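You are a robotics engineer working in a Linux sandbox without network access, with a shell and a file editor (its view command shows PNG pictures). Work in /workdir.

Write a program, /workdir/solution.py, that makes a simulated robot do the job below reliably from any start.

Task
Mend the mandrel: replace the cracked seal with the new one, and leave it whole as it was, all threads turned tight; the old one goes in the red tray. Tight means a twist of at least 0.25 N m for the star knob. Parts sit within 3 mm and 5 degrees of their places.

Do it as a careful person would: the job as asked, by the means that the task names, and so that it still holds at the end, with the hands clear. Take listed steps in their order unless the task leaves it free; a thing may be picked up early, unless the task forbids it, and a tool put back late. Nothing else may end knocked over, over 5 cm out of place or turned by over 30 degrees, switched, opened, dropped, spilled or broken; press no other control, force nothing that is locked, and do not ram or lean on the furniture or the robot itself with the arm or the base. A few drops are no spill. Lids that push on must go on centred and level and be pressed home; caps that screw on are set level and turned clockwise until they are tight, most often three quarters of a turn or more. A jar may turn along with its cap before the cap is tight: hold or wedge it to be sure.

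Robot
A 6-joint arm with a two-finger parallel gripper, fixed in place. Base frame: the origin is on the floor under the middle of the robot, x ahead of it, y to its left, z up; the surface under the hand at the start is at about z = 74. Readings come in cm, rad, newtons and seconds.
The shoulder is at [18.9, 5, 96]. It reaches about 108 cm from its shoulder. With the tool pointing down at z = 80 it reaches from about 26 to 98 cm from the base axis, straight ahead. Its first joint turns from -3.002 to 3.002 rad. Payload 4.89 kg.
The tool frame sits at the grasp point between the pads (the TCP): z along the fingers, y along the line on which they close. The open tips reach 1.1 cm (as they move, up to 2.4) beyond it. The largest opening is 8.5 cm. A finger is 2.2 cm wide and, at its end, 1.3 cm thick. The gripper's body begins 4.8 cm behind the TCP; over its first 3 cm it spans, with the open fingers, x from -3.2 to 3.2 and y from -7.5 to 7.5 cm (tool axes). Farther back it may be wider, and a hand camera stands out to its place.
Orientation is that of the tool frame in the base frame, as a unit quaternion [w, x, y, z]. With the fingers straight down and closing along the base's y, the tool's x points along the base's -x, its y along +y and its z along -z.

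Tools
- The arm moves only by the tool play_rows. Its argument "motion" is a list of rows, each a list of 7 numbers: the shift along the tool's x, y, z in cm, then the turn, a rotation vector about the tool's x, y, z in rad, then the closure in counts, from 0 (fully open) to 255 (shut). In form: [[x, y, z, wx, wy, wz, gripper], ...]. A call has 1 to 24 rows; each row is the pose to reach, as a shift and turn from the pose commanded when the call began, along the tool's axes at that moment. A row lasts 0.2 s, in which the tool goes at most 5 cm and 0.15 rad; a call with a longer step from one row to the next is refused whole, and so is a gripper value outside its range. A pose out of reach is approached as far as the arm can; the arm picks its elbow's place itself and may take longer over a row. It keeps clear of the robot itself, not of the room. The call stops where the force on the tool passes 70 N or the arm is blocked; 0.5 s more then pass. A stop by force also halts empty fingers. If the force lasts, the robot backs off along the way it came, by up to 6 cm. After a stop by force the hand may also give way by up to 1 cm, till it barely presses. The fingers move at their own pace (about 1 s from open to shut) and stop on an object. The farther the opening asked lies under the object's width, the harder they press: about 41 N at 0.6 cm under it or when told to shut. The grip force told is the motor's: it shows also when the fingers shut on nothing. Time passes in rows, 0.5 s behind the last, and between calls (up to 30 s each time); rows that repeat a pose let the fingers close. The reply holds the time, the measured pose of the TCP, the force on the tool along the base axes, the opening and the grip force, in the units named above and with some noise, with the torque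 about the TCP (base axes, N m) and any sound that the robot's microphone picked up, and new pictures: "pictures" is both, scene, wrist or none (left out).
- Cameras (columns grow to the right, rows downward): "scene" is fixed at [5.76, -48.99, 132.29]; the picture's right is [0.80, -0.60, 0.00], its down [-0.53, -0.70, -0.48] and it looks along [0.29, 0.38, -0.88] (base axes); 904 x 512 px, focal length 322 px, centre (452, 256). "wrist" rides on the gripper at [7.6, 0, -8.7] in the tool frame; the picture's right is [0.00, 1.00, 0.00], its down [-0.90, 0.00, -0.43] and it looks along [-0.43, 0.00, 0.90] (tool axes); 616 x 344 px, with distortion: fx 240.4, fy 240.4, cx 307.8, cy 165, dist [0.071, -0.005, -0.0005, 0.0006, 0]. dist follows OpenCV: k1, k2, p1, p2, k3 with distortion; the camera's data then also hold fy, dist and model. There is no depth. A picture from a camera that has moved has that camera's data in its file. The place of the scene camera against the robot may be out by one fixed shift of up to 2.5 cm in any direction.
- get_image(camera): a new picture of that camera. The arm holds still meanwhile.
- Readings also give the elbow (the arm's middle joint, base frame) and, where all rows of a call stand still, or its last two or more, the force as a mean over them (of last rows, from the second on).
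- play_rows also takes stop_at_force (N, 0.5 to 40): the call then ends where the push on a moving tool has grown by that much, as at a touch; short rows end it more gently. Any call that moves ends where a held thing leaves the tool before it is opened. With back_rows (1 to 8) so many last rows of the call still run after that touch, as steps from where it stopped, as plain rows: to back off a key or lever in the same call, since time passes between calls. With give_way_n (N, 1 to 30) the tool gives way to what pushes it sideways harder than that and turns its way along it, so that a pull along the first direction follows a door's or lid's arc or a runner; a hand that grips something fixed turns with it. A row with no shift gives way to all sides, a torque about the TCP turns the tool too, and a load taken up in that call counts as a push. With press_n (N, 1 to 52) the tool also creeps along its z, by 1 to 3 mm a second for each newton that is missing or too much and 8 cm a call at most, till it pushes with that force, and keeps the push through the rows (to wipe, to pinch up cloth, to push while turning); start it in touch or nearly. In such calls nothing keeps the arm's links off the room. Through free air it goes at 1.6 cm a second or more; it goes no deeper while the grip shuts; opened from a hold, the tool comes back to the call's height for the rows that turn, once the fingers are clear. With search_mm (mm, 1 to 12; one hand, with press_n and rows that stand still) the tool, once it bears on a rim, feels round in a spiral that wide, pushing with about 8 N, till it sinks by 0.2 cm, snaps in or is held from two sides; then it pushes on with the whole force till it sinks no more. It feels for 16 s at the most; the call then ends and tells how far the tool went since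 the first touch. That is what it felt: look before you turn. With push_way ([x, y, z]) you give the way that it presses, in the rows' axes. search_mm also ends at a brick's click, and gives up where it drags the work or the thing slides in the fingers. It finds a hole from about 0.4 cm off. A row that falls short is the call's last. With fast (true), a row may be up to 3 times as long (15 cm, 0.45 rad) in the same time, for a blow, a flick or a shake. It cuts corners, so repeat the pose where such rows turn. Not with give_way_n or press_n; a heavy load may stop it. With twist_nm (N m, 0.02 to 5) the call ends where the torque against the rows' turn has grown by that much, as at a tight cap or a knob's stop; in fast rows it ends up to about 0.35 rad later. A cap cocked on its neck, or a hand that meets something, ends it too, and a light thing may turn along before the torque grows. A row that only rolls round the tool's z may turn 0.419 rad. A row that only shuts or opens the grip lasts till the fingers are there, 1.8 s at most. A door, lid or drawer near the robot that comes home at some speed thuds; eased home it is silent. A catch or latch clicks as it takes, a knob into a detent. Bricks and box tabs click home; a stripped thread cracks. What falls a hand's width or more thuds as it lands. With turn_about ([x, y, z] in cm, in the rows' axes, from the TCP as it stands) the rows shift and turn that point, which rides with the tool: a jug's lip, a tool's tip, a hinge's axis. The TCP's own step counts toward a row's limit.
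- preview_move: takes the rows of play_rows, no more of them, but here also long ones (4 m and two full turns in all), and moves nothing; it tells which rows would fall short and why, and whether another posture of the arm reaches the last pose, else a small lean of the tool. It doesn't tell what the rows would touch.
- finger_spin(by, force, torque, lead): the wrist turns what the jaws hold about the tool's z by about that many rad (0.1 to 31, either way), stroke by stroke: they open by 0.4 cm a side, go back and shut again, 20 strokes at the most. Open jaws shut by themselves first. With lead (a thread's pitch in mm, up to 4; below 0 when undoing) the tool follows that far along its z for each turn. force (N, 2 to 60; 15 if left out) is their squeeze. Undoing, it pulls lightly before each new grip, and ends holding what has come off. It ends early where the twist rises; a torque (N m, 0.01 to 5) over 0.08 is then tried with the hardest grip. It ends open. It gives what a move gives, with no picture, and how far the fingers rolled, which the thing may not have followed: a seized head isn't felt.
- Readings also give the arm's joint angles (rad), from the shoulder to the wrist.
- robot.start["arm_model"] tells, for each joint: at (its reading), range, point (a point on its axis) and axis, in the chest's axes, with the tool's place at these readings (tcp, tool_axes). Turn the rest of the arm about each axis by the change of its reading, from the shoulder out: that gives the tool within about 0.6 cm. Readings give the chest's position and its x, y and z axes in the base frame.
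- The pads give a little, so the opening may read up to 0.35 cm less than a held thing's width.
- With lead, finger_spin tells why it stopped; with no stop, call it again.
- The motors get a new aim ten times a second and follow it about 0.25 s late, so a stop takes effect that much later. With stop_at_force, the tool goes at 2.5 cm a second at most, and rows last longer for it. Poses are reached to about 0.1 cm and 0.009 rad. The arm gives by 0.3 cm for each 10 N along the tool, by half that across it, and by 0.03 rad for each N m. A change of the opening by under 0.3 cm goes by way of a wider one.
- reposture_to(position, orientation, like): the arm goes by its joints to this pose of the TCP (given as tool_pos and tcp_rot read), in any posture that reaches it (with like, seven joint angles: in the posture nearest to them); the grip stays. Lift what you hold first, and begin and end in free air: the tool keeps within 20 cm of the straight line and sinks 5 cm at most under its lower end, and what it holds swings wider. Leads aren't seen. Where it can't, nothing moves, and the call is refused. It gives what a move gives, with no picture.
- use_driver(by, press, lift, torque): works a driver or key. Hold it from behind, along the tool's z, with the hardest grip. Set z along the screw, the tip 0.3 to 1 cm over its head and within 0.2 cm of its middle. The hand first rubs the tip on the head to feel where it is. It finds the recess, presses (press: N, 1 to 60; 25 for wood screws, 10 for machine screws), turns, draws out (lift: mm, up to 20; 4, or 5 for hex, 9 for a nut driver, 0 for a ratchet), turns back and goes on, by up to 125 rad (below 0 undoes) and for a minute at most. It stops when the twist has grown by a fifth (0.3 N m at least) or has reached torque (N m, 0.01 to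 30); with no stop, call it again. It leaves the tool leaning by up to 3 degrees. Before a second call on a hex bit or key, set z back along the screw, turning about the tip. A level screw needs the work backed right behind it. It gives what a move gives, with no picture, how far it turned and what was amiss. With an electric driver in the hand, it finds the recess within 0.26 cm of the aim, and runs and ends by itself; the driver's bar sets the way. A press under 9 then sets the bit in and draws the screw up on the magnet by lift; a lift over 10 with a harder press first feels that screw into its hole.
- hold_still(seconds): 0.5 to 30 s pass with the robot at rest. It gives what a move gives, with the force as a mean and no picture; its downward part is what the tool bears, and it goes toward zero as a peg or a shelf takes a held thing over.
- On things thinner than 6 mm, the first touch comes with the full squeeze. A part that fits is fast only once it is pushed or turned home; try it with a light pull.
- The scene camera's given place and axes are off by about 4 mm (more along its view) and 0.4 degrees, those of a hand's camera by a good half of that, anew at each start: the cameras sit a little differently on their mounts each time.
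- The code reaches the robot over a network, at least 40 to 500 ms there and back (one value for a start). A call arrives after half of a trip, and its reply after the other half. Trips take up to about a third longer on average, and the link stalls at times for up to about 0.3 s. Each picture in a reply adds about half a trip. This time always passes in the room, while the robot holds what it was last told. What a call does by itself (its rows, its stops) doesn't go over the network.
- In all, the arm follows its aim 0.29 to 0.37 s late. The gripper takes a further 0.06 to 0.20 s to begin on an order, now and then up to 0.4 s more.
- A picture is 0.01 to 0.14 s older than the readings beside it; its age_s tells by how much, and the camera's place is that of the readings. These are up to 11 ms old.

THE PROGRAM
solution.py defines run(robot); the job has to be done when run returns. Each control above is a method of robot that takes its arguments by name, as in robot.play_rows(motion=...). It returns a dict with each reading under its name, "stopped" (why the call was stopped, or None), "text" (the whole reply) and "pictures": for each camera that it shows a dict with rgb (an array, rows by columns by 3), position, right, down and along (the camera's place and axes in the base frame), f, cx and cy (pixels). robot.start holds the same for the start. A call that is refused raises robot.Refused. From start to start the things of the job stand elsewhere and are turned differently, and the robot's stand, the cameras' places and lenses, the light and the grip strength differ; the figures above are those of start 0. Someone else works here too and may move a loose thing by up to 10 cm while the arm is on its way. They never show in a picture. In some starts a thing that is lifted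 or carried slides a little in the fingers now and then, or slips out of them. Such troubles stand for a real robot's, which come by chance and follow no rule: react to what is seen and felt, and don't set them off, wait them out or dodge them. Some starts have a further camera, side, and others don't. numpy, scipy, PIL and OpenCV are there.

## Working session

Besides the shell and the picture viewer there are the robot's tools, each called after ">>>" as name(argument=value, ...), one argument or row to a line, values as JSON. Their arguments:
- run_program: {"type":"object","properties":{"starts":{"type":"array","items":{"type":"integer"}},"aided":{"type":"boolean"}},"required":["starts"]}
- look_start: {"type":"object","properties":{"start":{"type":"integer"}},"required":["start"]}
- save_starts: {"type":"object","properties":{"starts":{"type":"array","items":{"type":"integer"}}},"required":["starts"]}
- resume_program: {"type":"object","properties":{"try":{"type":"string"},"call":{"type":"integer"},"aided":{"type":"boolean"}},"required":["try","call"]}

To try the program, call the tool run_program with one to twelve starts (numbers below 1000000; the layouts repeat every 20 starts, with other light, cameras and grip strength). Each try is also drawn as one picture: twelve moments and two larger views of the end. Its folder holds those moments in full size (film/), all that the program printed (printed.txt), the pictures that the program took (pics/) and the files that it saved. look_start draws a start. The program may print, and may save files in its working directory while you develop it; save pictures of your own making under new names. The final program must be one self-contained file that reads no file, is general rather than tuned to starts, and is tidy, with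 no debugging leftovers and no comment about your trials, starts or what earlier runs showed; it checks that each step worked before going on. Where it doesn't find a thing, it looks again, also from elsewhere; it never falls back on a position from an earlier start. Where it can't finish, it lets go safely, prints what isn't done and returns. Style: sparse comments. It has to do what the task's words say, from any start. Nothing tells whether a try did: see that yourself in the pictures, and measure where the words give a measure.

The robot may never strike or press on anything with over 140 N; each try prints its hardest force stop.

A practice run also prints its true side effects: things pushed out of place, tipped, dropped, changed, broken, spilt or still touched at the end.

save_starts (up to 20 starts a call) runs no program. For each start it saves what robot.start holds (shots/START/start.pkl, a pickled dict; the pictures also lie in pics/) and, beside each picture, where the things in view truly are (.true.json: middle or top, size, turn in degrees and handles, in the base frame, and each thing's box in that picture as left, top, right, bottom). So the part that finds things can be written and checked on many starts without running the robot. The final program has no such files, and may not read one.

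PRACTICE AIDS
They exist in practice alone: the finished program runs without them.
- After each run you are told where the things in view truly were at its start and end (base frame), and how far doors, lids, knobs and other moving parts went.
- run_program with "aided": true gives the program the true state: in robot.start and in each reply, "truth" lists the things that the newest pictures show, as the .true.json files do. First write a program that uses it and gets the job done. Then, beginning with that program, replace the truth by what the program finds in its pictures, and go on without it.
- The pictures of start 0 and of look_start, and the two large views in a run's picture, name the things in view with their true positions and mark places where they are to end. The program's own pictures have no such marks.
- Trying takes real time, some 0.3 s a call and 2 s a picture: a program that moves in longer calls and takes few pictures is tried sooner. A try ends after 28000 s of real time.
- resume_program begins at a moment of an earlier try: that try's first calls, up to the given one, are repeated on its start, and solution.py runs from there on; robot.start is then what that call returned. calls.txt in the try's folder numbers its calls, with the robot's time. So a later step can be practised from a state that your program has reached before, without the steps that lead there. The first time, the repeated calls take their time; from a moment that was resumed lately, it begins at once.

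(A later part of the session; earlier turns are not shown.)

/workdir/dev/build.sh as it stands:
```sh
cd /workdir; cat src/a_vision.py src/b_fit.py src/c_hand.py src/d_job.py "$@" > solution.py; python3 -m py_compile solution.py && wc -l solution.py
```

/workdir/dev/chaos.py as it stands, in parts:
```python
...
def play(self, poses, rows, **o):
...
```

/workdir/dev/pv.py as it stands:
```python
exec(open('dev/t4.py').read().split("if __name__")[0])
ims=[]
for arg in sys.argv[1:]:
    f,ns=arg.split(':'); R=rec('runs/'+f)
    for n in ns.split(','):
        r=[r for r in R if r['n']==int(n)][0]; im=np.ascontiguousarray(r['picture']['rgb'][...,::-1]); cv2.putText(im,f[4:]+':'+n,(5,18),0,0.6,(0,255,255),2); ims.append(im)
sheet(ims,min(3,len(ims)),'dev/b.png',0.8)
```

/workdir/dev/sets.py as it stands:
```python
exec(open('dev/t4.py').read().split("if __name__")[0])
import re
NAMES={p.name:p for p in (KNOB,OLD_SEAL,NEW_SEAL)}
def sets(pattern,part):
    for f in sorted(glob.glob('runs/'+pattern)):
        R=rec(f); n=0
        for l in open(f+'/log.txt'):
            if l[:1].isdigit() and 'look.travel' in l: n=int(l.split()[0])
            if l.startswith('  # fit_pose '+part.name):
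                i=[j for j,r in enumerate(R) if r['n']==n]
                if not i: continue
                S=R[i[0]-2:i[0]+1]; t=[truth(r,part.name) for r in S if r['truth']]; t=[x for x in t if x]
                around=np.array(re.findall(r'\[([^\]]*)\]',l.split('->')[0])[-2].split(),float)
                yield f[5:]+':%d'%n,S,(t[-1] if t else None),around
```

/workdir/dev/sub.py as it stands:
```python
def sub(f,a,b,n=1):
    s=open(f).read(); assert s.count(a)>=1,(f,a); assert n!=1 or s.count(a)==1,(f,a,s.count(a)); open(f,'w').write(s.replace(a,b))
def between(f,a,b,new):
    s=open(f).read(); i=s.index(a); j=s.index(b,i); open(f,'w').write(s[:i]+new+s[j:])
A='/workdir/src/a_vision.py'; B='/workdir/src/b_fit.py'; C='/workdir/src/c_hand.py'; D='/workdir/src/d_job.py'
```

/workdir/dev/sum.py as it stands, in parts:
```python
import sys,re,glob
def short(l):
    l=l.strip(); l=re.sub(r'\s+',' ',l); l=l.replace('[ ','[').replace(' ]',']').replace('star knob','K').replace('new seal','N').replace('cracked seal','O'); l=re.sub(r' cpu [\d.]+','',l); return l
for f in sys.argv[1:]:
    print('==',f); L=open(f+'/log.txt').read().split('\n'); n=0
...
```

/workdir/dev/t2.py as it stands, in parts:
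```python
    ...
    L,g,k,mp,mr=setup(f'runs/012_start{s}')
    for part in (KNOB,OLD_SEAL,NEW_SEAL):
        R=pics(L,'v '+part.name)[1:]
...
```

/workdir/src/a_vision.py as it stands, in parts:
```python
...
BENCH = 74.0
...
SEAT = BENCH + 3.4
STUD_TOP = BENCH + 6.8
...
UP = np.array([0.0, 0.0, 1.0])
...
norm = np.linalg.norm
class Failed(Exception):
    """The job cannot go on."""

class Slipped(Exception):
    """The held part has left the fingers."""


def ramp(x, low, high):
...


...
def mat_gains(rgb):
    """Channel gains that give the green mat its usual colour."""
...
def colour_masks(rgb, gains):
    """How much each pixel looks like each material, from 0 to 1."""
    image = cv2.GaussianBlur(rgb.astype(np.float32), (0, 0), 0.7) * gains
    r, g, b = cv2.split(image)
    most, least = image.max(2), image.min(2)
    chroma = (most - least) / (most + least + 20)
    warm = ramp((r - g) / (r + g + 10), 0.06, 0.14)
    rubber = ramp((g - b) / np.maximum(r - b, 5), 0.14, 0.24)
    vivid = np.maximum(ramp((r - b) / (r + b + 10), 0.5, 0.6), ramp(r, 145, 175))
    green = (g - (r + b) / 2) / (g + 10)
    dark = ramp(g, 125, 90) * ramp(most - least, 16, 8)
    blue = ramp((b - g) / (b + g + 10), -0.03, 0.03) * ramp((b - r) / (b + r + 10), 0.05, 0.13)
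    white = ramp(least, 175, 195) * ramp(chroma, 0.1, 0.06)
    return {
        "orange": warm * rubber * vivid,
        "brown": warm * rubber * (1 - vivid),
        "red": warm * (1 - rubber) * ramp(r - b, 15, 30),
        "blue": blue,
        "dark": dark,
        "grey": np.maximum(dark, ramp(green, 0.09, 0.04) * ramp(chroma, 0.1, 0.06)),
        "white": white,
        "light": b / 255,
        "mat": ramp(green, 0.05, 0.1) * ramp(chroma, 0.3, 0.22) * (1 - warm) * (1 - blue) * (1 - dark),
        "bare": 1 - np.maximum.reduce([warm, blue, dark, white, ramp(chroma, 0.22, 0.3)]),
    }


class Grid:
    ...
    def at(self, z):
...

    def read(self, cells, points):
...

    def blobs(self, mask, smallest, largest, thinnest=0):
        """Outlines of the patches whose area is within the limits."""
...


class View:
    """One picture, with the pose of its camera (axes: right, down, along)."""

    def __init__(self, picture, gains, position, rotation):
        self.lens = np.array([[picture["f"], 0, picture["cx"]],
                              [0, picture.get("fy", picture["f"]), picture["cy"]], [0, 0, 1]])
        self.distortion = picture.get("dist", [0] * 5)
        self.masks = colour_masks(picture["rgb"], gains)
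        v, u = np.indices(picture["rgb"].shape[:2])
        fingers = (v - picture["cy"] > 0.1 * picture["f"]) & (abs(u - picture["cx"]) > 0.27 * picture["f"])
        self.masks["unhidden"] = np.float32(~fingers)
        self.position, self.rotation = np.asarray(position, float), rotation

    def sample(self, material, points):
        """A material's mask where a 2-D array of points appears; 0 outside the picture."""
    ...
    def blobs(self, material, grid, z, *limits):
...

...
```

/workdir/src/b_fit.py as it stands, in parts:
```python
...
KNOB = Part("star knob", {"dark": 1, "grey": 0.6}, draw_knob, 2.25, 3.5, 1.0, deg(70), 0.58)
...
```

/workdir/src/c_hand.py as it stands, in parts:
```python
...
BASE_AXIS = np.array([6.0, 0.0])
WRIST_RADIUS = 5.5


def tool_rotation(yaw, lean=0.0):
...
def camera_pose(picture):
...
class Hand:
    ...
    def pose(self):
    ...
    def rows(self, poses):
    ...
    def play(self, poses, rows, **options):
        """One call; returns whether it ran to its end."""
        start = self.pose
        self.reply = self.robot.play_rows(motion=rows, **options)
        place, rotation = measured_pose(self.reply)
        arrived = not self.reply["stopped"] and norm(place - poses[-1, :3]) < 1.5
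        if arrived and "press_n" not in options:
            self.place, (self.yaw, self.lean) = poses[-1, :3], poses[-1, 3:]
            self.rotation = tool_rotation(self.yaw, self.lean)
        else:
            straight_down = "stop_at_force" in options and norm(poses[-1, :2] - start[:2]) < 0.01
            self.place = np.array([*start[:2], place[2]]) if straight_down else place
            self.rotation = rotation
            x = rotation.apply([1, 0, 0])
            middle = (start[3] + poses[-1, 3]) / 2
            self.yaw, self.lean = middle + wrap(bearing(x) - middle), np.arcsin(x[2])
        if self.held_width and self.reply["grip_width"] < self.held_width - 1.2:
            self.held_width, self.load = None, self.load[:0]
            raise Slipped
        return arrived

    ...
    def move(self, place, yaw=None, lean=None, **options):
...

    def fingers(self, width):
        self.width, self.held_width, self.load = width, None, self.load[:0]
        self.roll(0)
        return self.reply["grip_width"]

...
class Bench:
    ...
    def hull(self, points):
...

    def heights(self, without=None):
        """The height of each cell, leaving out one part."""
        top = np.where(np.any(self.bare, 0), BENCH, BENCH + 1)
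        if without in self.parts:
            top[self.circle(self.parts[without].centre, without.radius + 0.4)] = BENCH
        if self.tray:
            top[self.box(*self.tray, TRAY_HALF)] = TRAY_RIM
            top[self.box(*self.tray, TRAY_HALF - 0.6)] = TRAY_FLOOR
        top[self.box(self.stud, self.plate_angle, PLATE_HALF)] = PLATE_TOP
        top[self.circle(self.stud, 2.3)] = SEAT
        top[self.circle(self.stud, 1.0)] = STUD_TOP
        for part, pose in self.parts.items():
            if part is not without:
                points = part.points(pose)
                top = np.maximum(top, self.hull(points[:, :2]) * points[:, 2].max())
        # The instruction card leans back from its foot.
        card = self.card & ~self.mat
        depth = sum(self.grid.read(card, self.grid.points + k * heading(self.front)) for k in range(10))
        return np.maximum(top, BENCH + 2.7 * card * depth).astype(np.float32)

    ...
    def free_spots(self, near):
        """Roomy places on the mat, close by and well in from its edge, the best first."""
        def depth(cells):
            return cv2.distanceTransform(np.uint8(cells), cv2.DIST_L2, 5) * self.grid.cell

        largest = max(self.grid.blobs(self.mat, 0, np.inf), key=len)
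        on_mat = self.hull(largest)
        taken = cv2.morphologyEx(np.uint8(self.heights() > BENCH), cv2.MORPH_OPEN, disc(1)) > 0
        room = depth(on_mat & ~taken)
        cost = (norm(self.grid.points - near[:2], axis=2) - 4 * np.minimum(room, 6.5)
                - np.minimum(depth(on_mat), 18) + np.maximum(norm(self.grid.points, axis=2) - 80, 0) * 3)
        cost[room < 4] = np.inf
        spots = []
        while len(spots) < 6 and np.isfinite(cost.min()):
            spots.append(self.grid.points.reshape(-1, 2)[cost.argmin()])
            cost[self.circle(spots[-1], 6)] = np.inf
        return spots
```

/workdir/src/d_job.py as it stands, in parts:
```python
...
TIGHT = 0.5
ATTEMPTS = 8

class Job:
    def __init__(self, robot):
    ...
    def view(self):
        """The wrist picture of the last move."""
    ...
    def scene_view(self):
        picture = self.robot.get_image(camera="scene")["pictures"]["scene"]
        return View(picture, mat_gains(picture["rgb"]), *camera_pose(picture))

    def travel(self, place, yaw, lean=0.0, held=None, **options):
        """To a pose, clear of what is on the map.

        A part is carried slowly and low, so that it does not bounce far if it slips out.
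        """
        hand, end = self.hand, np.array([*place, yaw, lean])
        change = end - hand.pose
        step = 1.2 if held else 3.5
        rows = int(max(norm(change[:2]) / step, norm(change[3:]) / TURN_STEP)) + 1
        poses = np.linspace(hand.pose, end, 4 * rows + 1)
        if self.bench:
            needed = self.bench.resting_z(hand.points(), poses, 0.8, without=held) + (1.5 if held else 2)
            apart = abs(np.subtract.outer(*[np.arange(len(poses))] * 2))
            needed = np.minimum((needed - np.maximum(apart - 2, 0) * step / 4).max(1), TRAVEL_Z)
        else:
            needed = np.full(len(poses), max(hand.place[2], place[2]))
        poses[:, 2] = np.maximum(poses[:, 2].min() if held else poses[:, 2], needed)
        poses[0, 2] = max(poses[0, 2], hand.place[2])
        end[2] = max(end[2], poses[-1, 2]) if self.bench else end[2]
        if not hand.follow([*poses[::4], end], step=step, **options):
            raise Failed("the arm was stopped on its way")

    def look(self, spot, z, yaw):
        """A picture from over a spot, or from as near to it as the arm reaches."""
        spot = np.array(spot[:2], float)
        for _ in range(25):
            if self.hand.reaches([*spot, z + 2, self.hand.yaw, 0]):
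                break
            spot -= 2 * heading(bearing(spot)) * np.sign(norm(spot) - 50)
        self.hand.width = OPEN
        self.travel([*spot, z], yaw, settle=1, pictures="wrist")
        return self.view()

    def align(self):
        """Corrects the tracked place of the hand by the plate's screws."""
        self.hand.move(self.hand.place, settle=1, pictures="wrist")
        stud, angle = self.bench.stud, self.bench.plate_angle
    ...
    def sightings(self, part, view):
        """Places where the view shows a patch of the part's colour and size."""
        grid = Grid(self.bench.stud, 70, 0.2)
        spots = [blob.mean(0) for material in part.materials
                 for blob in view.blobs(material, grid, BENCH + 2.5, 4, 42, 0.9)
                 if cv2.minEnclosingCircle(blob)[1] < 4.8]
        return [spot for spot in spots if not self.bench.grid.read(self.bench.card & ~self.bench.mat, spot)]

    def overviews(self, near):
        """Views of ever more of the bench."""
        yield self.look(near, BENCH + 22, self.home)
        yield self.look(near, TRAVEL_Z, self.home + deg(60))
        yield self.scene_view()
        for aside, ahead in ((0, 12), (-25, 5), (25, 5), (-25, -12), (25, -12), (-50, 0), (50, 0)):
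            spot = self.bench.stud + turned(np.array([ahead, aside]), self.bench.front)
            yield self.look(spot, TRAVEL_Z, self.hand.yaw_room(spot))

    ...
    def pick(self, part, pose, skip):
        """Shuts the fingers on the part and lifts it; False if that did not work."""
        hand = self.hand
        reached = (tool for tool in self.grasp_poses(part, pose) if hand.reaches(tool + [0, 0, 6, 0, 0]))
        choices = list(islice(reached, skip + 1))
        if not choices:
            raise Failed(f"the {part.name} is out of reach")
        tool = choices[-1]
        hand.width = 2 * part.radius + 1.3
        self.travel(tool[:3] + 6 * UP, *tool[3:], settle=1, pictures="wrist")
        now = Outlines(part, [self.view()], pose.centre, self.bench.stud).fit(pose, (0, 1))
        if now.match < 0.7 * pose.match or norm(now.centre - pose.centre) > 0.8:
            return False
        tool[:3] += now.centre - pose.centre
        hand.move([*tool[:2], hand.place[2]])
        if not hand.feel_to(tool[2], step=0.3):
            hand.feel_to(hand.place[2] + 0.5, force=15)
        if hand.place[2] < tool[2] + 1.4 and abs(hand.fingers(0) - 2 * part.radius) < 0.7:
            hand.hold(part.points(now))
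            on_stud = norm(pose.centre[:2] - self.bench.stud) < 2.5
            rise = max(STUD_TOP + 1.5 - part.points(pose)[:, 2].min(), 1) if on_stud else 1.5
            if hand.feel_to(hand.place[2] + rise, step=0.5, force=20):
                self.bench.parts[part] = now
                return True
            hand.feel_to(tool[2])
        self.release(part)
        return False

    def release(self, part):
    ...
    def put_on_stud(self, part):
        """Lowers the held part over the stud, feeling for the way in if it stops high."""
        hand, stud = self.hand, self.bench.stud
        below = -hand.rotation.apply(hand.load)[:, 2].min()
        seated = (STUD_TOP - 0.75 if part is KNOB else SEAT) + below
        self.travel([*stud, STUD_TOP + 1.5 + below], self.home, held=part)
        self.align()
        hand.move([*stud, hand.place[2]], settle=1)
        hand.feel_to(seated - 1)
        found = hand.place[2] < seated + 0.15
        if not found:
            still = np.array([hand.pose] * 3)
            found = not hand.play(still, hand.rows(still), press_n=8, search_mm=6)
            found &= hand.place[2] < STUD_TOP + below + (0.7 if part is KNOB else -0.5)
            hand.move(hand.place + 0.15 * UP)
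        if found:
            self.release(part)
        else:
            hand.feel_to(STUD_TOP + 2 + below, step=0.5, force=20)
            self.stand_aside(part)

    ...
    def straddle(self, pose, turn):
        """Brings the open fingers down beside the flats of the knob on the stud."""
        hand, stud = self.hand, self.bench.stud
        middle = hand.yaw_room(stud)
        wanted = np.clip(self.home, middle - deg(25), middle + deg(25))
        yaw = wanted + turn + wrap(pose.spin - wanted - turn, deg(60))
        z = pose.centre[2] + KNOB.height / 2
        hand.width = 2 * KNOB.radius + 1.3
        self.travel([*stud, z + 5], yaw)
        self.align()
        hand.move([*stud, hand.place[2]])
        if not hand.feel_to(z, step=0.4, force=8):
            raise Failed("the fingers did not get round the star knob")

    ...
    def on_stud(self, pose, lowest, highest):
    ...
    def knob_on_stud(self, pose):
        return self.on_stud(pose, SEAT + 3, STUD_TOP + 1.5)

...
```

View /workdir/dev/m.png

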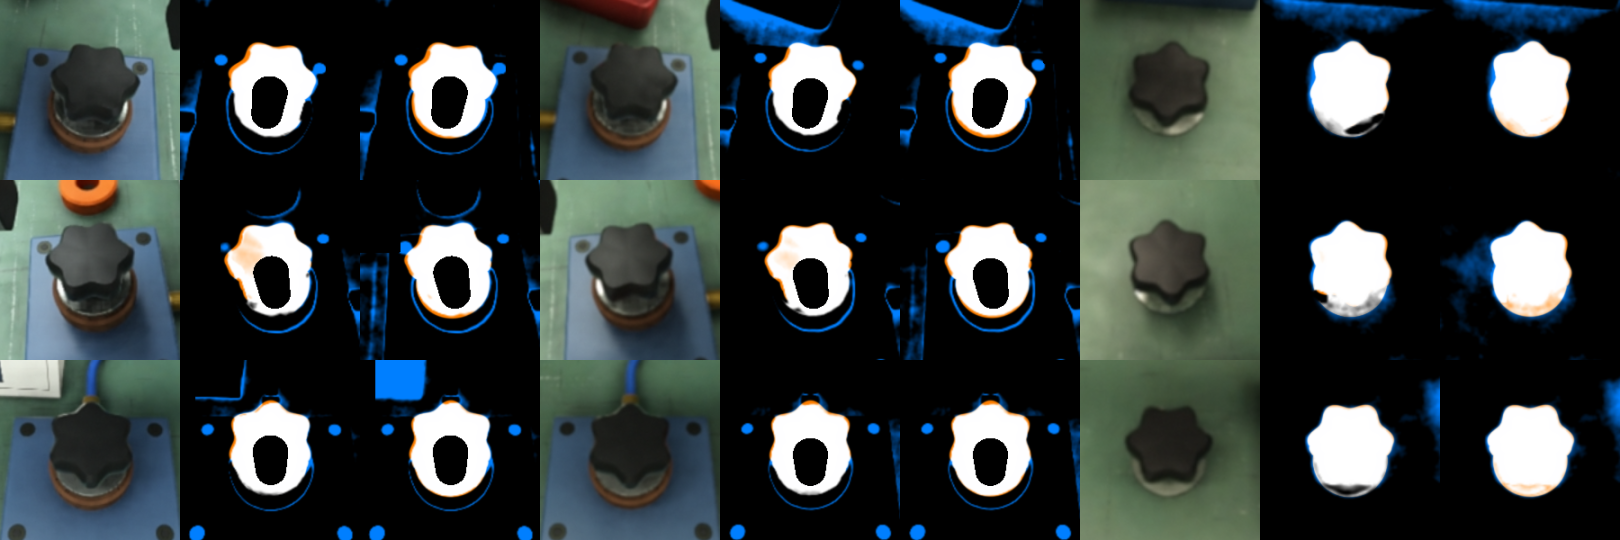

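```bash
cd /workdir && python3 - <<'E'
exec(open('/workdir/dev/sub.py').read())
sub(A,"ramp(most - least, 16, 8)","ramp((most - least) / (g + 40), 0.13, 0.07)")
E
sed -i 's/for part in (KNOB,OLD_SEAL,NEW_SEAL):/for part in (KNOB,):/; s/^    print(f,.plate.*$//' dev/t2.py; python3 dev/t6.py '01[345]*' k full 6; python3 dev/t2.py
```

```text
stud 10 mean [-0.02 -0.02  0.1 ] sd [0.04 0.04 0.19] max [0.08 0.11 0.38] match [0.87 0.94 0.95] tilterr 0 spin 2
level 9 mean [0.01 0.02 0.08] sd [0.04 0.04 0.18] max [0.09 0.09 0.32] match [0.91 0.92 0.93] tilterr 0 spin 2
013_start3:102 tilt 180 err [-0.06  0.    0.2 ] 0 match 0.83 misfit 0.36
013_start3:127 tilt 180 err [ 0.01 -0.04  0.36] 0 match 0.85 misfit 0.36
013_start3:152 tilt 88 err [ 0.05 -0.06  0.32] 0 match 0.77 misfit 1.32
015_start40:112 tilt 92 err [-0.1  -0.17 -0.07] 10 match 0.73 misfit 1.18
015_start41:120 tilt 92 err [-0.01 -0.11  0.52] 10 match 0.78 misfit 1.15
015_start43:314 tilt 180 err [0.01 0.03 0.17] 0 match 0.85 misfit 0.37
015_start43:340 tilt 88 err [0.13 0.02 0.25] 2 match 0.78 misfit 1.29
015_start48:275 tilt 180 err [-0.12  0.12  0.19] 0 match 0.64 misfit 6.73
015_start48:300 tilt 88 err [-0.13 -0.1   0.06] 4 match 0.71 misfit 1.66
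015_start48:356 tilt 90 err [ 0.16 -0.02  0.52] 3 match 0.75 misfit 1.66
015_start50:310 tilt 92 err [ 0.03 -0.07  0.23] 4 match 0.80 misfit 1.57
015_start51:237 tilt 92 err [-0.15  0.08  0.4 ] -1 match 0.76 misfit 1.59
015_start58:97 tilt 180 err [-0.09 -0.06  0.2 ] 0 match 0.73 misfit 1.82
015_start58:122 tilt 88 err [-0.04 -0.12  0.19] -2 match 0.75 misfit 1.66
    star knob [-0.04  0.25  0.36] tilt 180 180 match 0.62 misfit 5.24 t 11.4
    star knob [-0.05  0.05  0.06] tilt 180 180 match 0.87 misfit 0.29 t 10.1
    star knob [-0.15 -0.17  0.14] tilt 87 90 match 0.77 misfit 1.27 t 10.8
    star knob [ 0.01  0.08 -0.03] tilt 0 0 match 0.90 misfit 1.08 t 10.5
    star knob [ 0.08 -0.13 -0.11] tilt 86 92 match 0.74 misfit 3.12 t 9.1
    star knob [ 0.17 -0.09  0.09] tilt 76 91 match 0.65 misfit 5.44 t 11.8
    star knob [-0.06  0.04 -0.04] tilt 180 180 match 0.86 misfit 0.26 t 11.2
    star knob [ 0.05 -0.17 -0.05] tilt 102 92 match 0.82 misfit 0.74 t 8.9
    star knob [-0.06  0.02  0.14] tilt 95 92 match 0.76 misfit 1.21 t 9.9
    star knob [-0.09 -0.08  0.03] tilt 180 180 match 0.73 misfit 3.18 t 8.7
    star knob [-0.17  0.07  0.2 ] tilt 97 92 match 0.75 misfit 1.19 t 10.7
    star knob [-0.11 -0.17  0.01] tilt 89 92 match 0.71 misfit 2.37 t 10.4
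```

```bash
cd /workdir && python3 dev/t4.py 015_start40:112:k 015_start48:275:k 015_start48:300:k
```

```text
015_start40:112:k [-0.09 -0.17 -0.05] tilt 102.0 92 match 0.73 misfit 1.17 t 11.0
015_start48:275:k [-0.13  0.14  0.25] tilt 180.0 180 match 0.63 misfit 7.09 t 10.8
015_start48:300:k [-0.13 -0.11  0.05] tilt 92.0 88 match 0.71 misfit 1.67 t 10.2
```

View /workdir/dev/m.png

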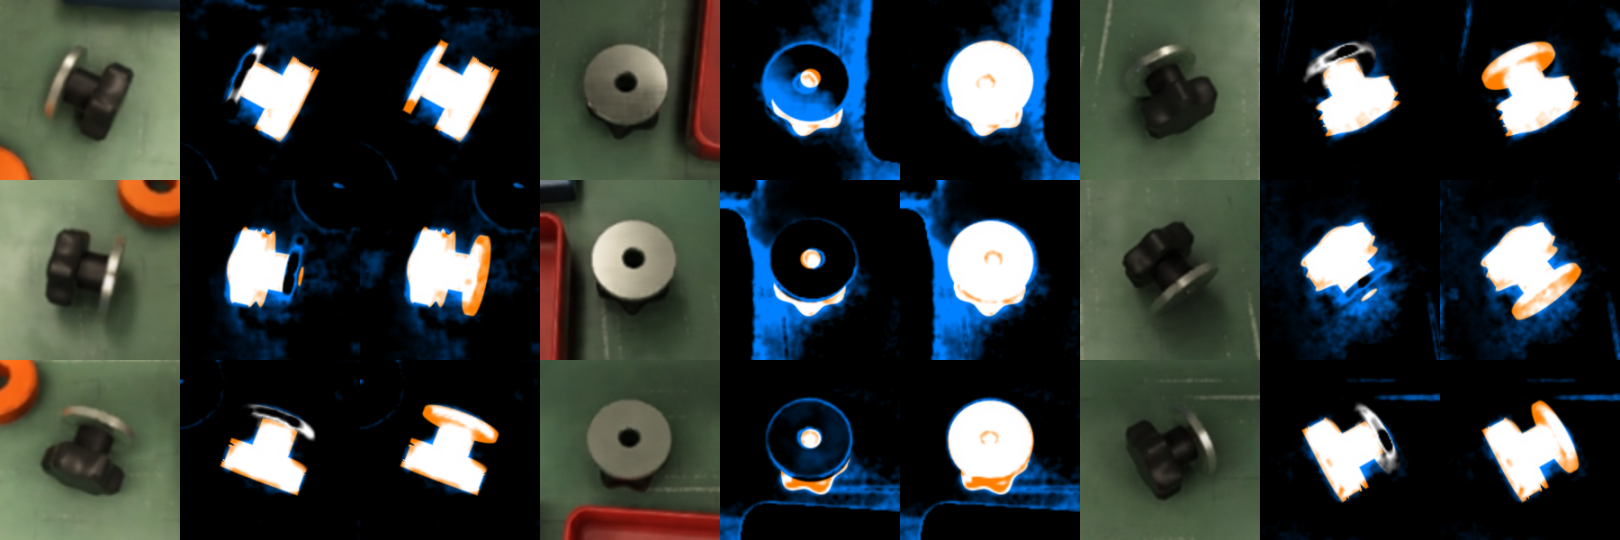

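```bash
cd /workdir && python3 dev/sum.py runs/015_start4[38] runs/015_start5[08] | sed 's/ spin [-0-9]*//; s/ misfit.*//; s/> 0\.[0-9]* ->/> ->/; s/ yaw [-0-9.]*//; s/!! # !!/!!/' | grep -v "after_slip"; grep -h "leant\|out of reach" runs/015*/log.txt | cut -c1-150
```

```text
== runs/015_start43
25 K <[40.0, -46.0, 80.9] tilt 0> -> [39.99 -46.14 80.68] tilt 0 match 0.72
85 !! OWN DROP
97 K <[40.0, -46.0, 81.8] tilt 0> -> [39.98 -46.09 81.64] tilt 0 match 0.81
123 K <[52.4, -46.1, 75.7] tilt 0> -> [52.38 -46.16 75.75] tilt 0 match 0.81
132 O <[40.0, -46.0, 78.3] tilt 0> -> [39.97 -46.03 78.22] tilt 0 match 0.95
143 !! OWN DROP
155 O <[40.1, -46.0, 78.3] tilt 0> -> [40.12 -46. 78.34] tilt 0 match 0.96
180 O <[22.2, -47.7, 75.3] tilt 0> -> [22.18 -47.74 75.48] tilt 0 match 0.94
193 N <[52.0, -54.8, 74.9] tilt 0> -> [51.99 -54.76 74.9] tilt 0 match 0.94
200 !! OWN DROP
212 N <[51.5, -53.3, 74.9] tilt 180> -> [51.55 -53.24 74.9] tilt 0 match 0.94
220 !! OWN OFFSET [-0.67 -0.58]
236 N <[40.2, -46.0, 79.3] tilt 162> -> [40.24 -45.97 79.42] tilt 21 match 0.96
262 N <[57.7, -54.4, 74.9] tilt 180> -> [57.76 -54.37 74.9] tilt 0 match 0.94
286 N <[40.0, -46.0, 78.3] tilt 180> -> [40. -46.03 78.45] tilt 0 match 0.96
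295 K <[52.4, -46.1, 75.7] tilt 0> -> [52.39 -46.14 75.75] tilt 0 match 0.84
302 !! OWN DROP
314 K <[55.6, -43.6, 75.7] tilt 180> -> [55.61 -43.59 75.75] tilt 180 match 0.85
340 K <[64.4, -45.9, 76.3] tilt 88> -> [64.44 -45.95 76.32] tilt 87 match 0.77
366 K <[58.6, -53.9, 75.7] tilt 0> -> [58.6 -53.94 75.75] tilt 0 match 0.87
389 K <[40.0, -46.0, 81.8] tilt 0> -> [39.98 -46.03 81.86] tilt 0 match 0.82
452 screw_on -> 13
464 O <[22.2, -47.7, 75.3] tilt 0> -> [22.09 -47.62 75.57] tilt 0 match 0.94
== runs/015_start48
25 K <[50.0, -51.0, 80.9] tilt 0> -> [49.98 -51.02 80.77] tilt 0 match 0.81
97 K <[41.9, -61.7, 75.7] tilt 0> -> [41.91 -61.79 75.75] tilt 0 match 0.89
106 O <[50.0, -51.0, 78.3] tilt 0> -> [50.03 -51.05 78.24] tilt 0 match 0.95
131 O <[35.0, -49.5, 75.3] tilt 0> -> [34.99 -49.5 75.53] tilt 0 match 0.93
144 N <[61.4, -49.7, 74.9] tilt 0> -> [61.39 -49.73 74.9] tilt 0 match 0.93
151 !! OWN DROP
163 N <[63.8, -50.3, 74.9] tilt 180> -> [63.82 -50.28 74.9] tilt 0 match 0.93
181 N <[63.7, -50.3, 74.9] tilt 180> -> [63.67 -50.27 74.9] tilt 0 match 0.92
214 N <[30.2, -62.8, 74.9] tilt 180> -> [30.28 -62.84 74.9] tilt 0 match 0.91
240 N <[50.0, -51.0, 78.3] tilt 180> -> [50.01 -51.09 78.25] tilt 0 match 0.95
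249 K <[41.9, -61.7, 75.7] tilt 0> -> [41.81 -61.69 75.75] tilt 0 match 0.88
256 !! OWN DROP
268 K <[38.5, -59.1, 75.7] tilt 180> -> None
275 K <[38.5, -59.1, 75.7] tilt 180> -> [38.43 -59.11 75.75] tilt 180 match 0.71
300 K <[29.2, -62.6, 76.3] tilt 88> -> [29.06 -62.76 76.37] tilt 94 match 0.76
325 K <[38.6, -61.9, 75.7] tilt 0> -> [38.6 -61.91 75.75] tilt 0 match 0.88
333 !! OWN OFFSET [0.36 0.86]
349 K <[45.1, -66.4, 76.3] tilt 90> -> None
356 K <[45.1, -66.4, 76.3] tilt 90> -> [45.22 -66.48 76.33] tilt 93 match 0.75
381 K <[37.9, -61.8, 75.7] tilt 0> -> [37.96 -61.88 75.75] tilt 0 match 0.87
405 K <[50.0, -51.0, 81.8] tilt 0> -> [49.95 -51.05 81.89] tilt 0 match 0.81
465 screw_on -> 13
477 O <[34.8, -49.4, 75.3] tilt 0> -> [34.83 -49.33 75.44] tilt 0 match 0.92
== runs/015_start50
25 K <[45.0, -46.0, 80.9] tilt 0> -> [45.03 -46.05 80.49] tilt 0 match 0.74
83 !! OWN DROP
95 K <[45.0, -46.0, 81.8] tilt 0> -> [45.03 -46.04 81.47] tilt 0 match 0.74
121 K <[57.5, -46.1, 75.7] tilt 0> -> [57.54 -46.19 75.75] tilt 0 match 0.75
130 O <[45.0, -46.0, 78.3] tilt 0> -> [45.07 -46.02 78.07] tilt 0 match 0.89
141 !! OWN DROP
153 O <[34.3, -48.3, 74.9] tilt 180> -> [34.3 -48.26 74.9] tilt 0 match 0.90
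174 O <[34.3, -48.3, 74.9] tilt 180> -> [34.28 -48.27 74.9] tilt 0 match 0.92
186 !! # pick O <[35.0, -45.4, 74.9] tilt 180> Pose [34.28 -48.27 74.9] tilt 0 match 0.92
195 O <[35.0, -45.4, 74.9] tilt 180> -> [34.99 -45.44 74.9] tilt 0 match 0.94
222 O <[22.6, -52.5, 75.3] tilt 180> -> [22.56 -52.52 75.35] tilt 0 match 0.92
238 N <[35.6, -32.8, 74.9] tilt 0> -> [35.61 -32.8 74.9] tilt 0 match 0.90
245 !! OWN DROP
257 N <[60.2, -38.3, 74.9] tilt 0> -> [60.19 -38.32 74.9] tilt 0 match 0.93
282 N <[45.0, -46.0, 78.3] tilt 0> -> [45.02 -46.04 78.31] tilt 0 match 0.95
291 K <[57.5, -46.1, 75.7] tilt 0> -> [57.57 -46.14 75.75] tilt 0 match 0.83
298 !! OWN DROP
310 K <[61.6, -50.2, 76.1] tilt 92> -> [61.63 -50.3 76.39] tilt 96 match 0.79
336 K <[66.2, -44.2, 75.7] tilt 0> -> [66.22 -44.25 75.75] tilt 0 match 0.79
361 K <[45.0, -46.0, 81.8] tilt 0> -> [44.98 -45.99 81.62] tilt 0 match 0.78
422 screw_on -> 13
434 O <[22.6, -52.5, 75.3] tilt 180> -> [22.65 -52.33 75.45] tilt 0 match 0.89
== runs/015_start58
25 K <[40.0, -56.0, 80.9] tilt 0> -> [40.03 -56.1 80.73] tilt 0 match 0.76
85 !! OWN DROP
97 K <[27.3, -55.5, 75.7] tilt 180> -> [27.27 -55.56 75.75] tilt 180 match 0.80
122 K <[19.7, -52.2, 76.3] tilt 88> -> [19.66 -52.34 76.3] tilt 88 match 0.76
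149 K <[9.3, -51.5, 75.7] tilt 0> -> [9.28 -51.66 75.75] tilt 0 match 0.75
158 O <[40.0, -56.0, 78.3] tilt 0> -> [40.06 -55.97 78.41] tilt 0 match 0.95
169 !! OWN DROP
181 O <[29.7, -59.2, 74.9] tilt 0> -> [29.74 -59.15 74.9] tilt 0 match 0.95
206 O <[17.8, -64.9, 75.3] tilt 0> -> [17.78 -64.91 75.42] tilt 0 match 0.94
219 N <[54.3, -63.9, 74.9] tilt 0> -> [54.31 -63.89 74.9] tilt 0 match 0.88
236 N <[54.3, -63.9, 74.9] tilt 0> -> [54.38 -63.84 74.9] tilt 0 match 0.91
243 !! OWN DROP
255 N <[54.4, -63.8, 74.9] tilt 0> -> [54.42 -63.8 74.9] tilt 0 match 0.94
264 !! OWN OFFSET [0.75 -0.55]
280 N <[39.5, -55.7, 79.8] tilt 3> -> [39.62 -55.71 79.95] tilt 0 match 0.94
305 N <[40.0, -56.0, 78.3] tilt 0> -> [40.11 -55.93 78.41] tilt 0 match 0.94
314 K <[9.3, -51.5, 75.7] tilt 0> -> [9.36 -51.65 75.75] tilt 0 match 0.75
321 !! OWN DROP
333 K <[10.2, -51.9, 75.7] tilt 0> -> [10.26 -52.02 75.75] tilt 0 match 0.77
358 K <[40.0, -56.0, 81.8] tilt 0> -> [40.03 -56.02 81.73] tilt 0 match 0.83
420 screw_on -> 13
432 O <[17.8, -64.9, 75.3] tilt 0> -> [17.76 -64.74 75.57] tilt 0 match 0.94
240 inspect.look.travel t 627.7 p [54.35, -71.56, 103.83] yaw 23 lean 0 F [0.0, -0.1, -0.9] Mz 0.0 w 8.51 out of reach, approached as far as the arm c
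96 inspect.look.travel t 222.8 p [22.69, -87.03, 97.44] yaw 9 lean -0 F [-0.6, 0.2, 0.0] Mz 0.01 w 8.53 out of reach, approached as far as the arm can
```

```bash
cd /workdir && sed -i 's/l\[:90\]/l[:230]/' dev/tail.py; f() { awk -v a=$2 -v b=$3 '/^[0-9]/{n=$1} n>=a&&n<=b' runs/015_start$1/log.txt | sed 's/yaw 90 lean -*0 F/F/; s/bring\.//; s/put_on_stud\.//; s/ Mz [-0-9.]*//' | cut -c1-230; echo; }; f 48 186 201; f 48 334 337; f 58 265 268; f 43 221 224; f 50 176 185
```

```text
186 pick.fingers.roll t 451.0 p [63.58, -50.27, 76.48] F [0.01, -0.02, 0.3] w 5.06
187 pick.feel_to.move t 452.4 p [63.88, -50.41, 77.98] F [-0.3, -0.8, -0.3] w 5.06
  # pick new seal <[63.8, -50.3, 76.3] tilt 180 yaw 168.0> Pose [ 63.67 -50.27  74.9 ] tilt 0 spin -0 match 0.92 misfit 0.18 -> True cpu 0.9
188 travel t 457.5 p [50.07, -50.95, 84.93] F [0.0, 0.1, 0.4] w 5.06
189 align.align.move t 458.8 p [50.09, -50.94, 84.92] F [0.09, -0.18, -0.34] w 5.06
190 move t 460.3 p [50.09, -50.94, 84.92] F [0.2, -0.9, -0.5] w 5.06
191 feel_to.move t 464.1 p [50.02, -51.02, 82.0] F [0.1, -1.0, -0.2] w 5.06
192 feel_to.move t 466.7 p [49.98, -51.05, 80.54] F [0.0, -1.2, 1.2] w 5.06 stopped in row 9: the force on the tool changed by as much as was asked; the commanded pos
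193 fit_new_seal.put_on_stud t 484.1 p [49.96, -51.06, 80.54] F [0.71, -0.66, 7.32] w 5.06 the tool went since the first touch: [0.0, -0.01, -0.01]
194 move t 485.1 p [49.97, -51.06, 80.53] F [0.2, -1.8, 5.7] w 5.06
195 feel_to.move t 488.0 p [50.01, -50.79, 84.87] F [-0.2, -0.5, 0.3] w 5.06
196 stand_aside.travel t 489.8 p [49.94, -50.81, 84.71] yaw 89 lean 0 F [0.04, -0.17, -0.44] w 5.06
  # free_spots [ 49.95 -50.98  85.12] -> [[ 60.   -44.26], [ 30.25 -63.01], [ 60.5  -56.51], [ 66.5  -44.01]] cpu 0.3
199 stand_aside.travel t 495.0 p [40.15, -57.11, 81.0] F [-0.2, -0.5, 0.5] w 5.06
200 stand_aside.travel t 498.6 p [30.14, -62.83, 77.84] F [0.1, 0.2, -0.9] w 5.06
201 lower.feel_to.move t 500.5 p [30.25, -62.85, 77.17] F [-0.1, -1.3, 0.4] w 5.06 stopped in row 5: the force on the tool changed by as much as was asked; the commanded pos

334 move t 863.1 p [49.51, -51.88, 85.97] F [-0.5, 0.0, -1.3] w 4.18
335 feel_to.move t 866.1 p [49.6, -52.16, 84.35] F [-0.2, -0.4, -0.2] w 4.18 stopped in row 11: the force on the tool changed by as much as was asked; the commanded po
336 put_knob_back.put_on_stud t 883.5 p [49.6, -52.6, 84.39] yaw 89 lean 0 F [0.05, 0.2, 7.18] w 4.18 the tool went since the first touch: [-0.11, -0.62, -0.01]
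337 move t 884.5 p [49.57, -52.58, 84.4] yaw 89 lean -0 F [3.1, -1.0, 5.7] w 4.18

265 move t 662.5 p [39.3, -55.4, 84.78] yaw 89 lean 0 F [0.8, -0.1, 0.2] w 5.06
266 feel_to.move t 665.3 p [39.29, -55.66, 83.34] yaw 89 lean -0 F [1.2, -0.7, 0.1] w 5.06 stopped in row 11: the force on the tool changed by as much as was asked; the commanded po
267 fit_new_seal.put_on_stud t 670.7 p [39.57, -55.65, 81.79] yaw 89 lean -0 F [2.47, -1.45, 5.3] w 5.06 the tool went since the first touch: [0.18, 0.07, -1.5] stopped in row 3: it sank and bears again, or is held from two sides;
268 move t 671.7 p [39.55, -55.6, 81.86] yaw 89 lean -0 F [0.2, 0.2, 0.1] w 5.06

221 move t 572.1 p [40.66, -45.52, 84.87] F [-0.2, -0.5, 0.1] w 5.19
222 feel_to.move t 575.2 p [40.69, -45.58, 83.18] F [0.9, 0.3, 0.8] w 5.19 stopped in row 11: the force on the tool changed by as much as was asked; the commanded po
223 fit_new_seal.put_on_stud t 582.3 p [40.54, -45.77, 81.45] F [-0.64, 0.94, 5.92] w 5.19 the tool went since the first touch: [-0.2, -0.33, -1.66] stopped in row 3: it sank and bears again, or is held from two sides; the command
224 move t 583.5 p [40.65, -45.81, 81.6] F [-1.3, -0.6, 0.0] w 5.19

176 overviews.look.travel t 443.2 p [23.45, -52.45, 96.02] F [-0.42, 0.03, -0.03] w 8.52
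178 locate_tray.look.travel t 445.6 p [23.53, -55.69, 96.08] F [0.17, -0.48, 0.35] w 8.52
  # in_tray Pose [ 34.28 -48.27  74.9 ] tilt 0 spin -1 match 0.92 misfit 0.32 -> False cpu 0.8
180 pick.travel t 451.4 p [34.09, -48.3, 82.35] yaw -0 lean 0 F [0.34, 0.02, -0.27] w 6.51
  # hover cracked seal <[34.3, -48.3, 74.9] tilt 180 yaw 4.0> Pose [ 34.38 -48.38  74.9 ] tilt 0 spin -1 match 0.95 misfit 0.07 moved [ 0.1  -0.11  0.  ]
181 pick.move t 452.9 p [34.39, -48.41, 82.45] yaw -0 lean 0 F [0.0, 0.6, -0.6] w 6.51
182 pick.feel_to.move t 457.4 p [34.48, -48.49, 77.51] yaw -0 lean -0 F [-0.1, -0.7, 1.1] w 6.51 stopped in row 19: the force on the tool changed by as much as was asked; the commanded po
183 pick.feel_to.move t 458.9 p [34.41, -48.42, 78.07] yaw -0 lean 0 F [0.4, 0.4, 0.8] w 6.51
184 release.fingers.roll t 460.8 p [34.42, -48.43, 78.07] yaw -0 lean 0 F [-0.12, -0.25, 0.16] w 6.73
185 release.feel_to.move t 462.3 p [34.3, -48.36, 79.49] yaw -0 lean 0 F [0.4, -0.4, -0.3] w 6.73
```

```bash
cd /workdir && f() { awk -v a=$2 -v b=$3 '/^[0-9]/{n=$1} n>=a&&n<=b' runs/015_start$1/log.txt | sed 's/yaw 90 lean -*0 F/F/; s/bring\.//; s/put_on_stud\.//; s/ Mz [-0-9.]*//' | cut -c1-200; echo; }; f 48 338 349;  python3 dev/pv.py 015_start48:333,342,349
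```

```text
338 release.fingers.roll t 886.4 p [49.55, -52.58, 84.4] yaw 89 lean 0 F [-0.16, -0.04, 0.08] w 6.01
339 release.feel_to.move t 887.8 p [49.39, -52.54, 85.66] F [0.3, 0.5, -0.4] w 6.01
340 release.move t 889.3 p [49.3, -52.61, 90.6] F [0.8, -0.6, 0.1] w 6.01
  # put_on_stud star knob <[45.1, -66.4, 76.3] tilt 90 yaw -139.0> -> None cpu 0.4
342 overviews.look.travel t 892.0 p [49.43, -52.56, 95.77] F [0.1, 0.35, 0.45] w 8.53
344 inspect.look.travel t 896.8 p [43.43, -50.24, 86.86] yaw 5 lean -0 F [0.2, -0.14, -0.31] w 8.53
346 inspect.look.travel t 901.0 p [43.43, -50.23, 87.31] yaw 94 lean -0 F [-0.2, -0.4, 0.2] w 8.53
347 inspect.look.travel t 904.4 p [43.29, -50.26, 86.81] yaw 175 lean 0 F [0.13, 0.08, -0.15] w 8.53
349 inspect.look.travel t 909.0 p [43.73, -50.15, 87.2] F [0.09, 0.22, 0.07] w 8.53
  # fit_pose star knob <[45.1, -66.4, 76.3] tilt 90 yaw -139.0> [ 43.33 -50.79  76.5 ] [ 50.   -51.01] -> Pose [ 43.29 -50.99  75.72] tilt 89 spin -28 match 0.43 misfit 9.81 cpu 12.4
  # inspect star knob <[45.1, -66.4, 76.3] tilt 90 yaw -139.0> [ 43.58 -50.22] 0.58 -> None cpu 14.4
```

```bash
cd /workdir && python3 - <<'E'
exec(open('/workdir/dev/sub.py').read())
sub(A,"ramp(g, 125, 90)","ramp(g, 118, 82)")
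sub(A,'''class Slipped(Exception):''','''class OutOfReach(Failed):
    """The arm fell short of a pose."""


class Slipped(Exception):''')
sub(C,'''        arrived = not self.reply["stopped"] and norm(place - poses[-1, :3]) < 1.5
''','''        short = "out of reach" in self.reply["text"] or norm(place - poses[-1, :3]) > 1.5
        arrived = not (short or self.reply["stopped"])
''')
sub(C,'''    def fingers(self, width):''','''    def search(self):
        """Presses down lightly and feels round for a way in; True if it sank or is held."""
        still = np.array([self.pose] * 3)
        self.play(still, self.rows(still), press_n=8, search_mm=6)
        return bool(self.reply["stopped"])

    def fingers(self, width):''')
sub(C,'''    def heights(self, without=None):
        """The height of each cell, leaving out one part."""
        top = np.where(np.any(self.bare, 0), BENCH, BENCH + 1)
''','''    def on_mat(self):
        return self.hull(max(self.grid.blobs(self.mat, 0, np.inf), key=len))

    def heights(self, without=None):
        """The height of each cell, leaving out one part; beyond the mat, fittings may lie about."""
        top = BENCH + ~np.any(self.bare, 0) + 5 * ~self.on_mat()
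''')
sub(C,'''        largest = max(self.grid.blobs(self.mat, 0, np.inf), key=len)
        on_mat = self.hull(largest)
''','''        on_mat = self.on_mat()
''')
sub(D,'''            raise Failed("the arm was stopped on its way")
''','''            stopped = hand.reply["stopped"]
            raise Failed(f"the arm was stopped: {stopped}") if stopped else OutOfReach("a place is out of reach")
''')
sub(D,'''        self.travel([*spot, z], yaw, settle=1, pictures="wrist")
        return self.view()
''','''        try:
            self.travel([*spot, z], yaw, settle=1, pictures="wrist")
        except OutOfReach:
            self.hand.move(self.hand.place, settle=1, pictures="wrist")
        return self.view()
''')
between(D,"        spots = [blob.mean(0) for material","    def overviews",'''        plane = grid.at(BENCH + 2.5)
        shown = view.sample("unhidden", plane)
        spots = [blob.mean(0) for material in part.materials
                 for blob in grid.blobs(view.sample(material, plane), 4, 42, 0.9)
                 if cv2.minEnclosingCircle(blob)[1] < 4.8]
        card = self.bench.card & ~self.bench.mat
        return [spot for spot in spots if norm(spot - BASE_AXIS) < REACH
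                and grid.read(shown, spot) > 0.5 and not self.bench.grid.read(card, spot)]

''')
sub(C,"WRIST_RADIUS = 5.5\n","WRIST_RADIUS = 5.5\nREACH = 100\n")
sub(A,"np.float32(~fingers)","np.float32(~(fingers & on_hand))")
sub(A,"def __init__(self, picture, gains, position, rotation):","def __init__(self, picture, gains, position, rotation, on_hand=True):")
sub(D,'''        return View(picture, mat_gains(picture["rgb"]), *camera_pose(picture))''','''        return View(picture, mat_gains(picture["rgb"]), *camera_pose(picture), on_hand=False)''')
between(D,"        found = hand.place[2] < seated + 0.15","            self.release(part)\n        else:",'''        held = False
        for _ in range(3):
            before = hand.place[2]
            if before < seated + 0.15:
                break
            held = hand.search()
            if part is KNOB or hand.place[2] > before - 0.2:
                break
        if hand.place[2] - below < STUD_TOP + (0.7 if held else -0.5):
            hand.move(hand.place + 0.15 * UP)
''')
sub(D,"        z = pose.centre[2] + KNOB.height / 2\n","        z = np.clip(pose.centre[2] + KNOB.height / 2, SEAT + 5.3, SEAT + 6.2)\n")
sub(D,"self.on_stud(pose, SEAT + 3, STUD_TOP + 1.5)","self.on_stud(pose, SEAT + 2.5, STUD_TOP + 1.7)")
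sub(D,"ATTEMPTS = 8","ATTEMPTS = 12")
E
sh dev/build.sh dev/tail.py dev/chaos.py; sed -n '/def put_on_stud/,/the knob.s thread/p' src/d_job.py
```

```text
1237 solution.py
    def put_on_stud(self, part):
        """Lowers the held part over the stud, feeling for the way in if it stops high."""
        hand, stud = self.hand, self.bench.stud
        below = -hand.rotation.apply(hand.load)[:, 2].min()
        seated = (STUD_TOP - 0.75 if part is KNOB else SEAT) + below
        self.travel([*stud, STUD_TOP + 1.5 + below], self.home, held=part)
        self.align()
        hand.move([*stud, hand.place[2]], settle=1)
        hand.feel_to(seated - 1)
        held = False
        for _ in range(3):
            before = hand.place[2]
            if before < seated + 0.15:
                break
            held = hand.search()
            if part is KNOB or hand.place[2] > before - 0.2:
                break
        if hand.place[2] - below < STUD_TOP + (0.7 if held else -0.5):
            hand.move(hand.place + 0.15 * UP)
            self.release(part)
        else:
            hand.feel_to(STUD_TOP + 2 + below, step=0.5, force=20)
            self.stand_aside(part)

    # ------------------------------------------------------------ the knob's thread
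```

```bash
cd /workdir && sed -i 's/^P_DROP, P_OFF, P_TRAY = .*/P_DROP, P_OFF, P_TRAY = 0.85, 0.3, 0.5/' dev/chaos.py && sh dev/build.sh dev/tail.py dev/chaos.py
```

```text
1237 solution.py
```

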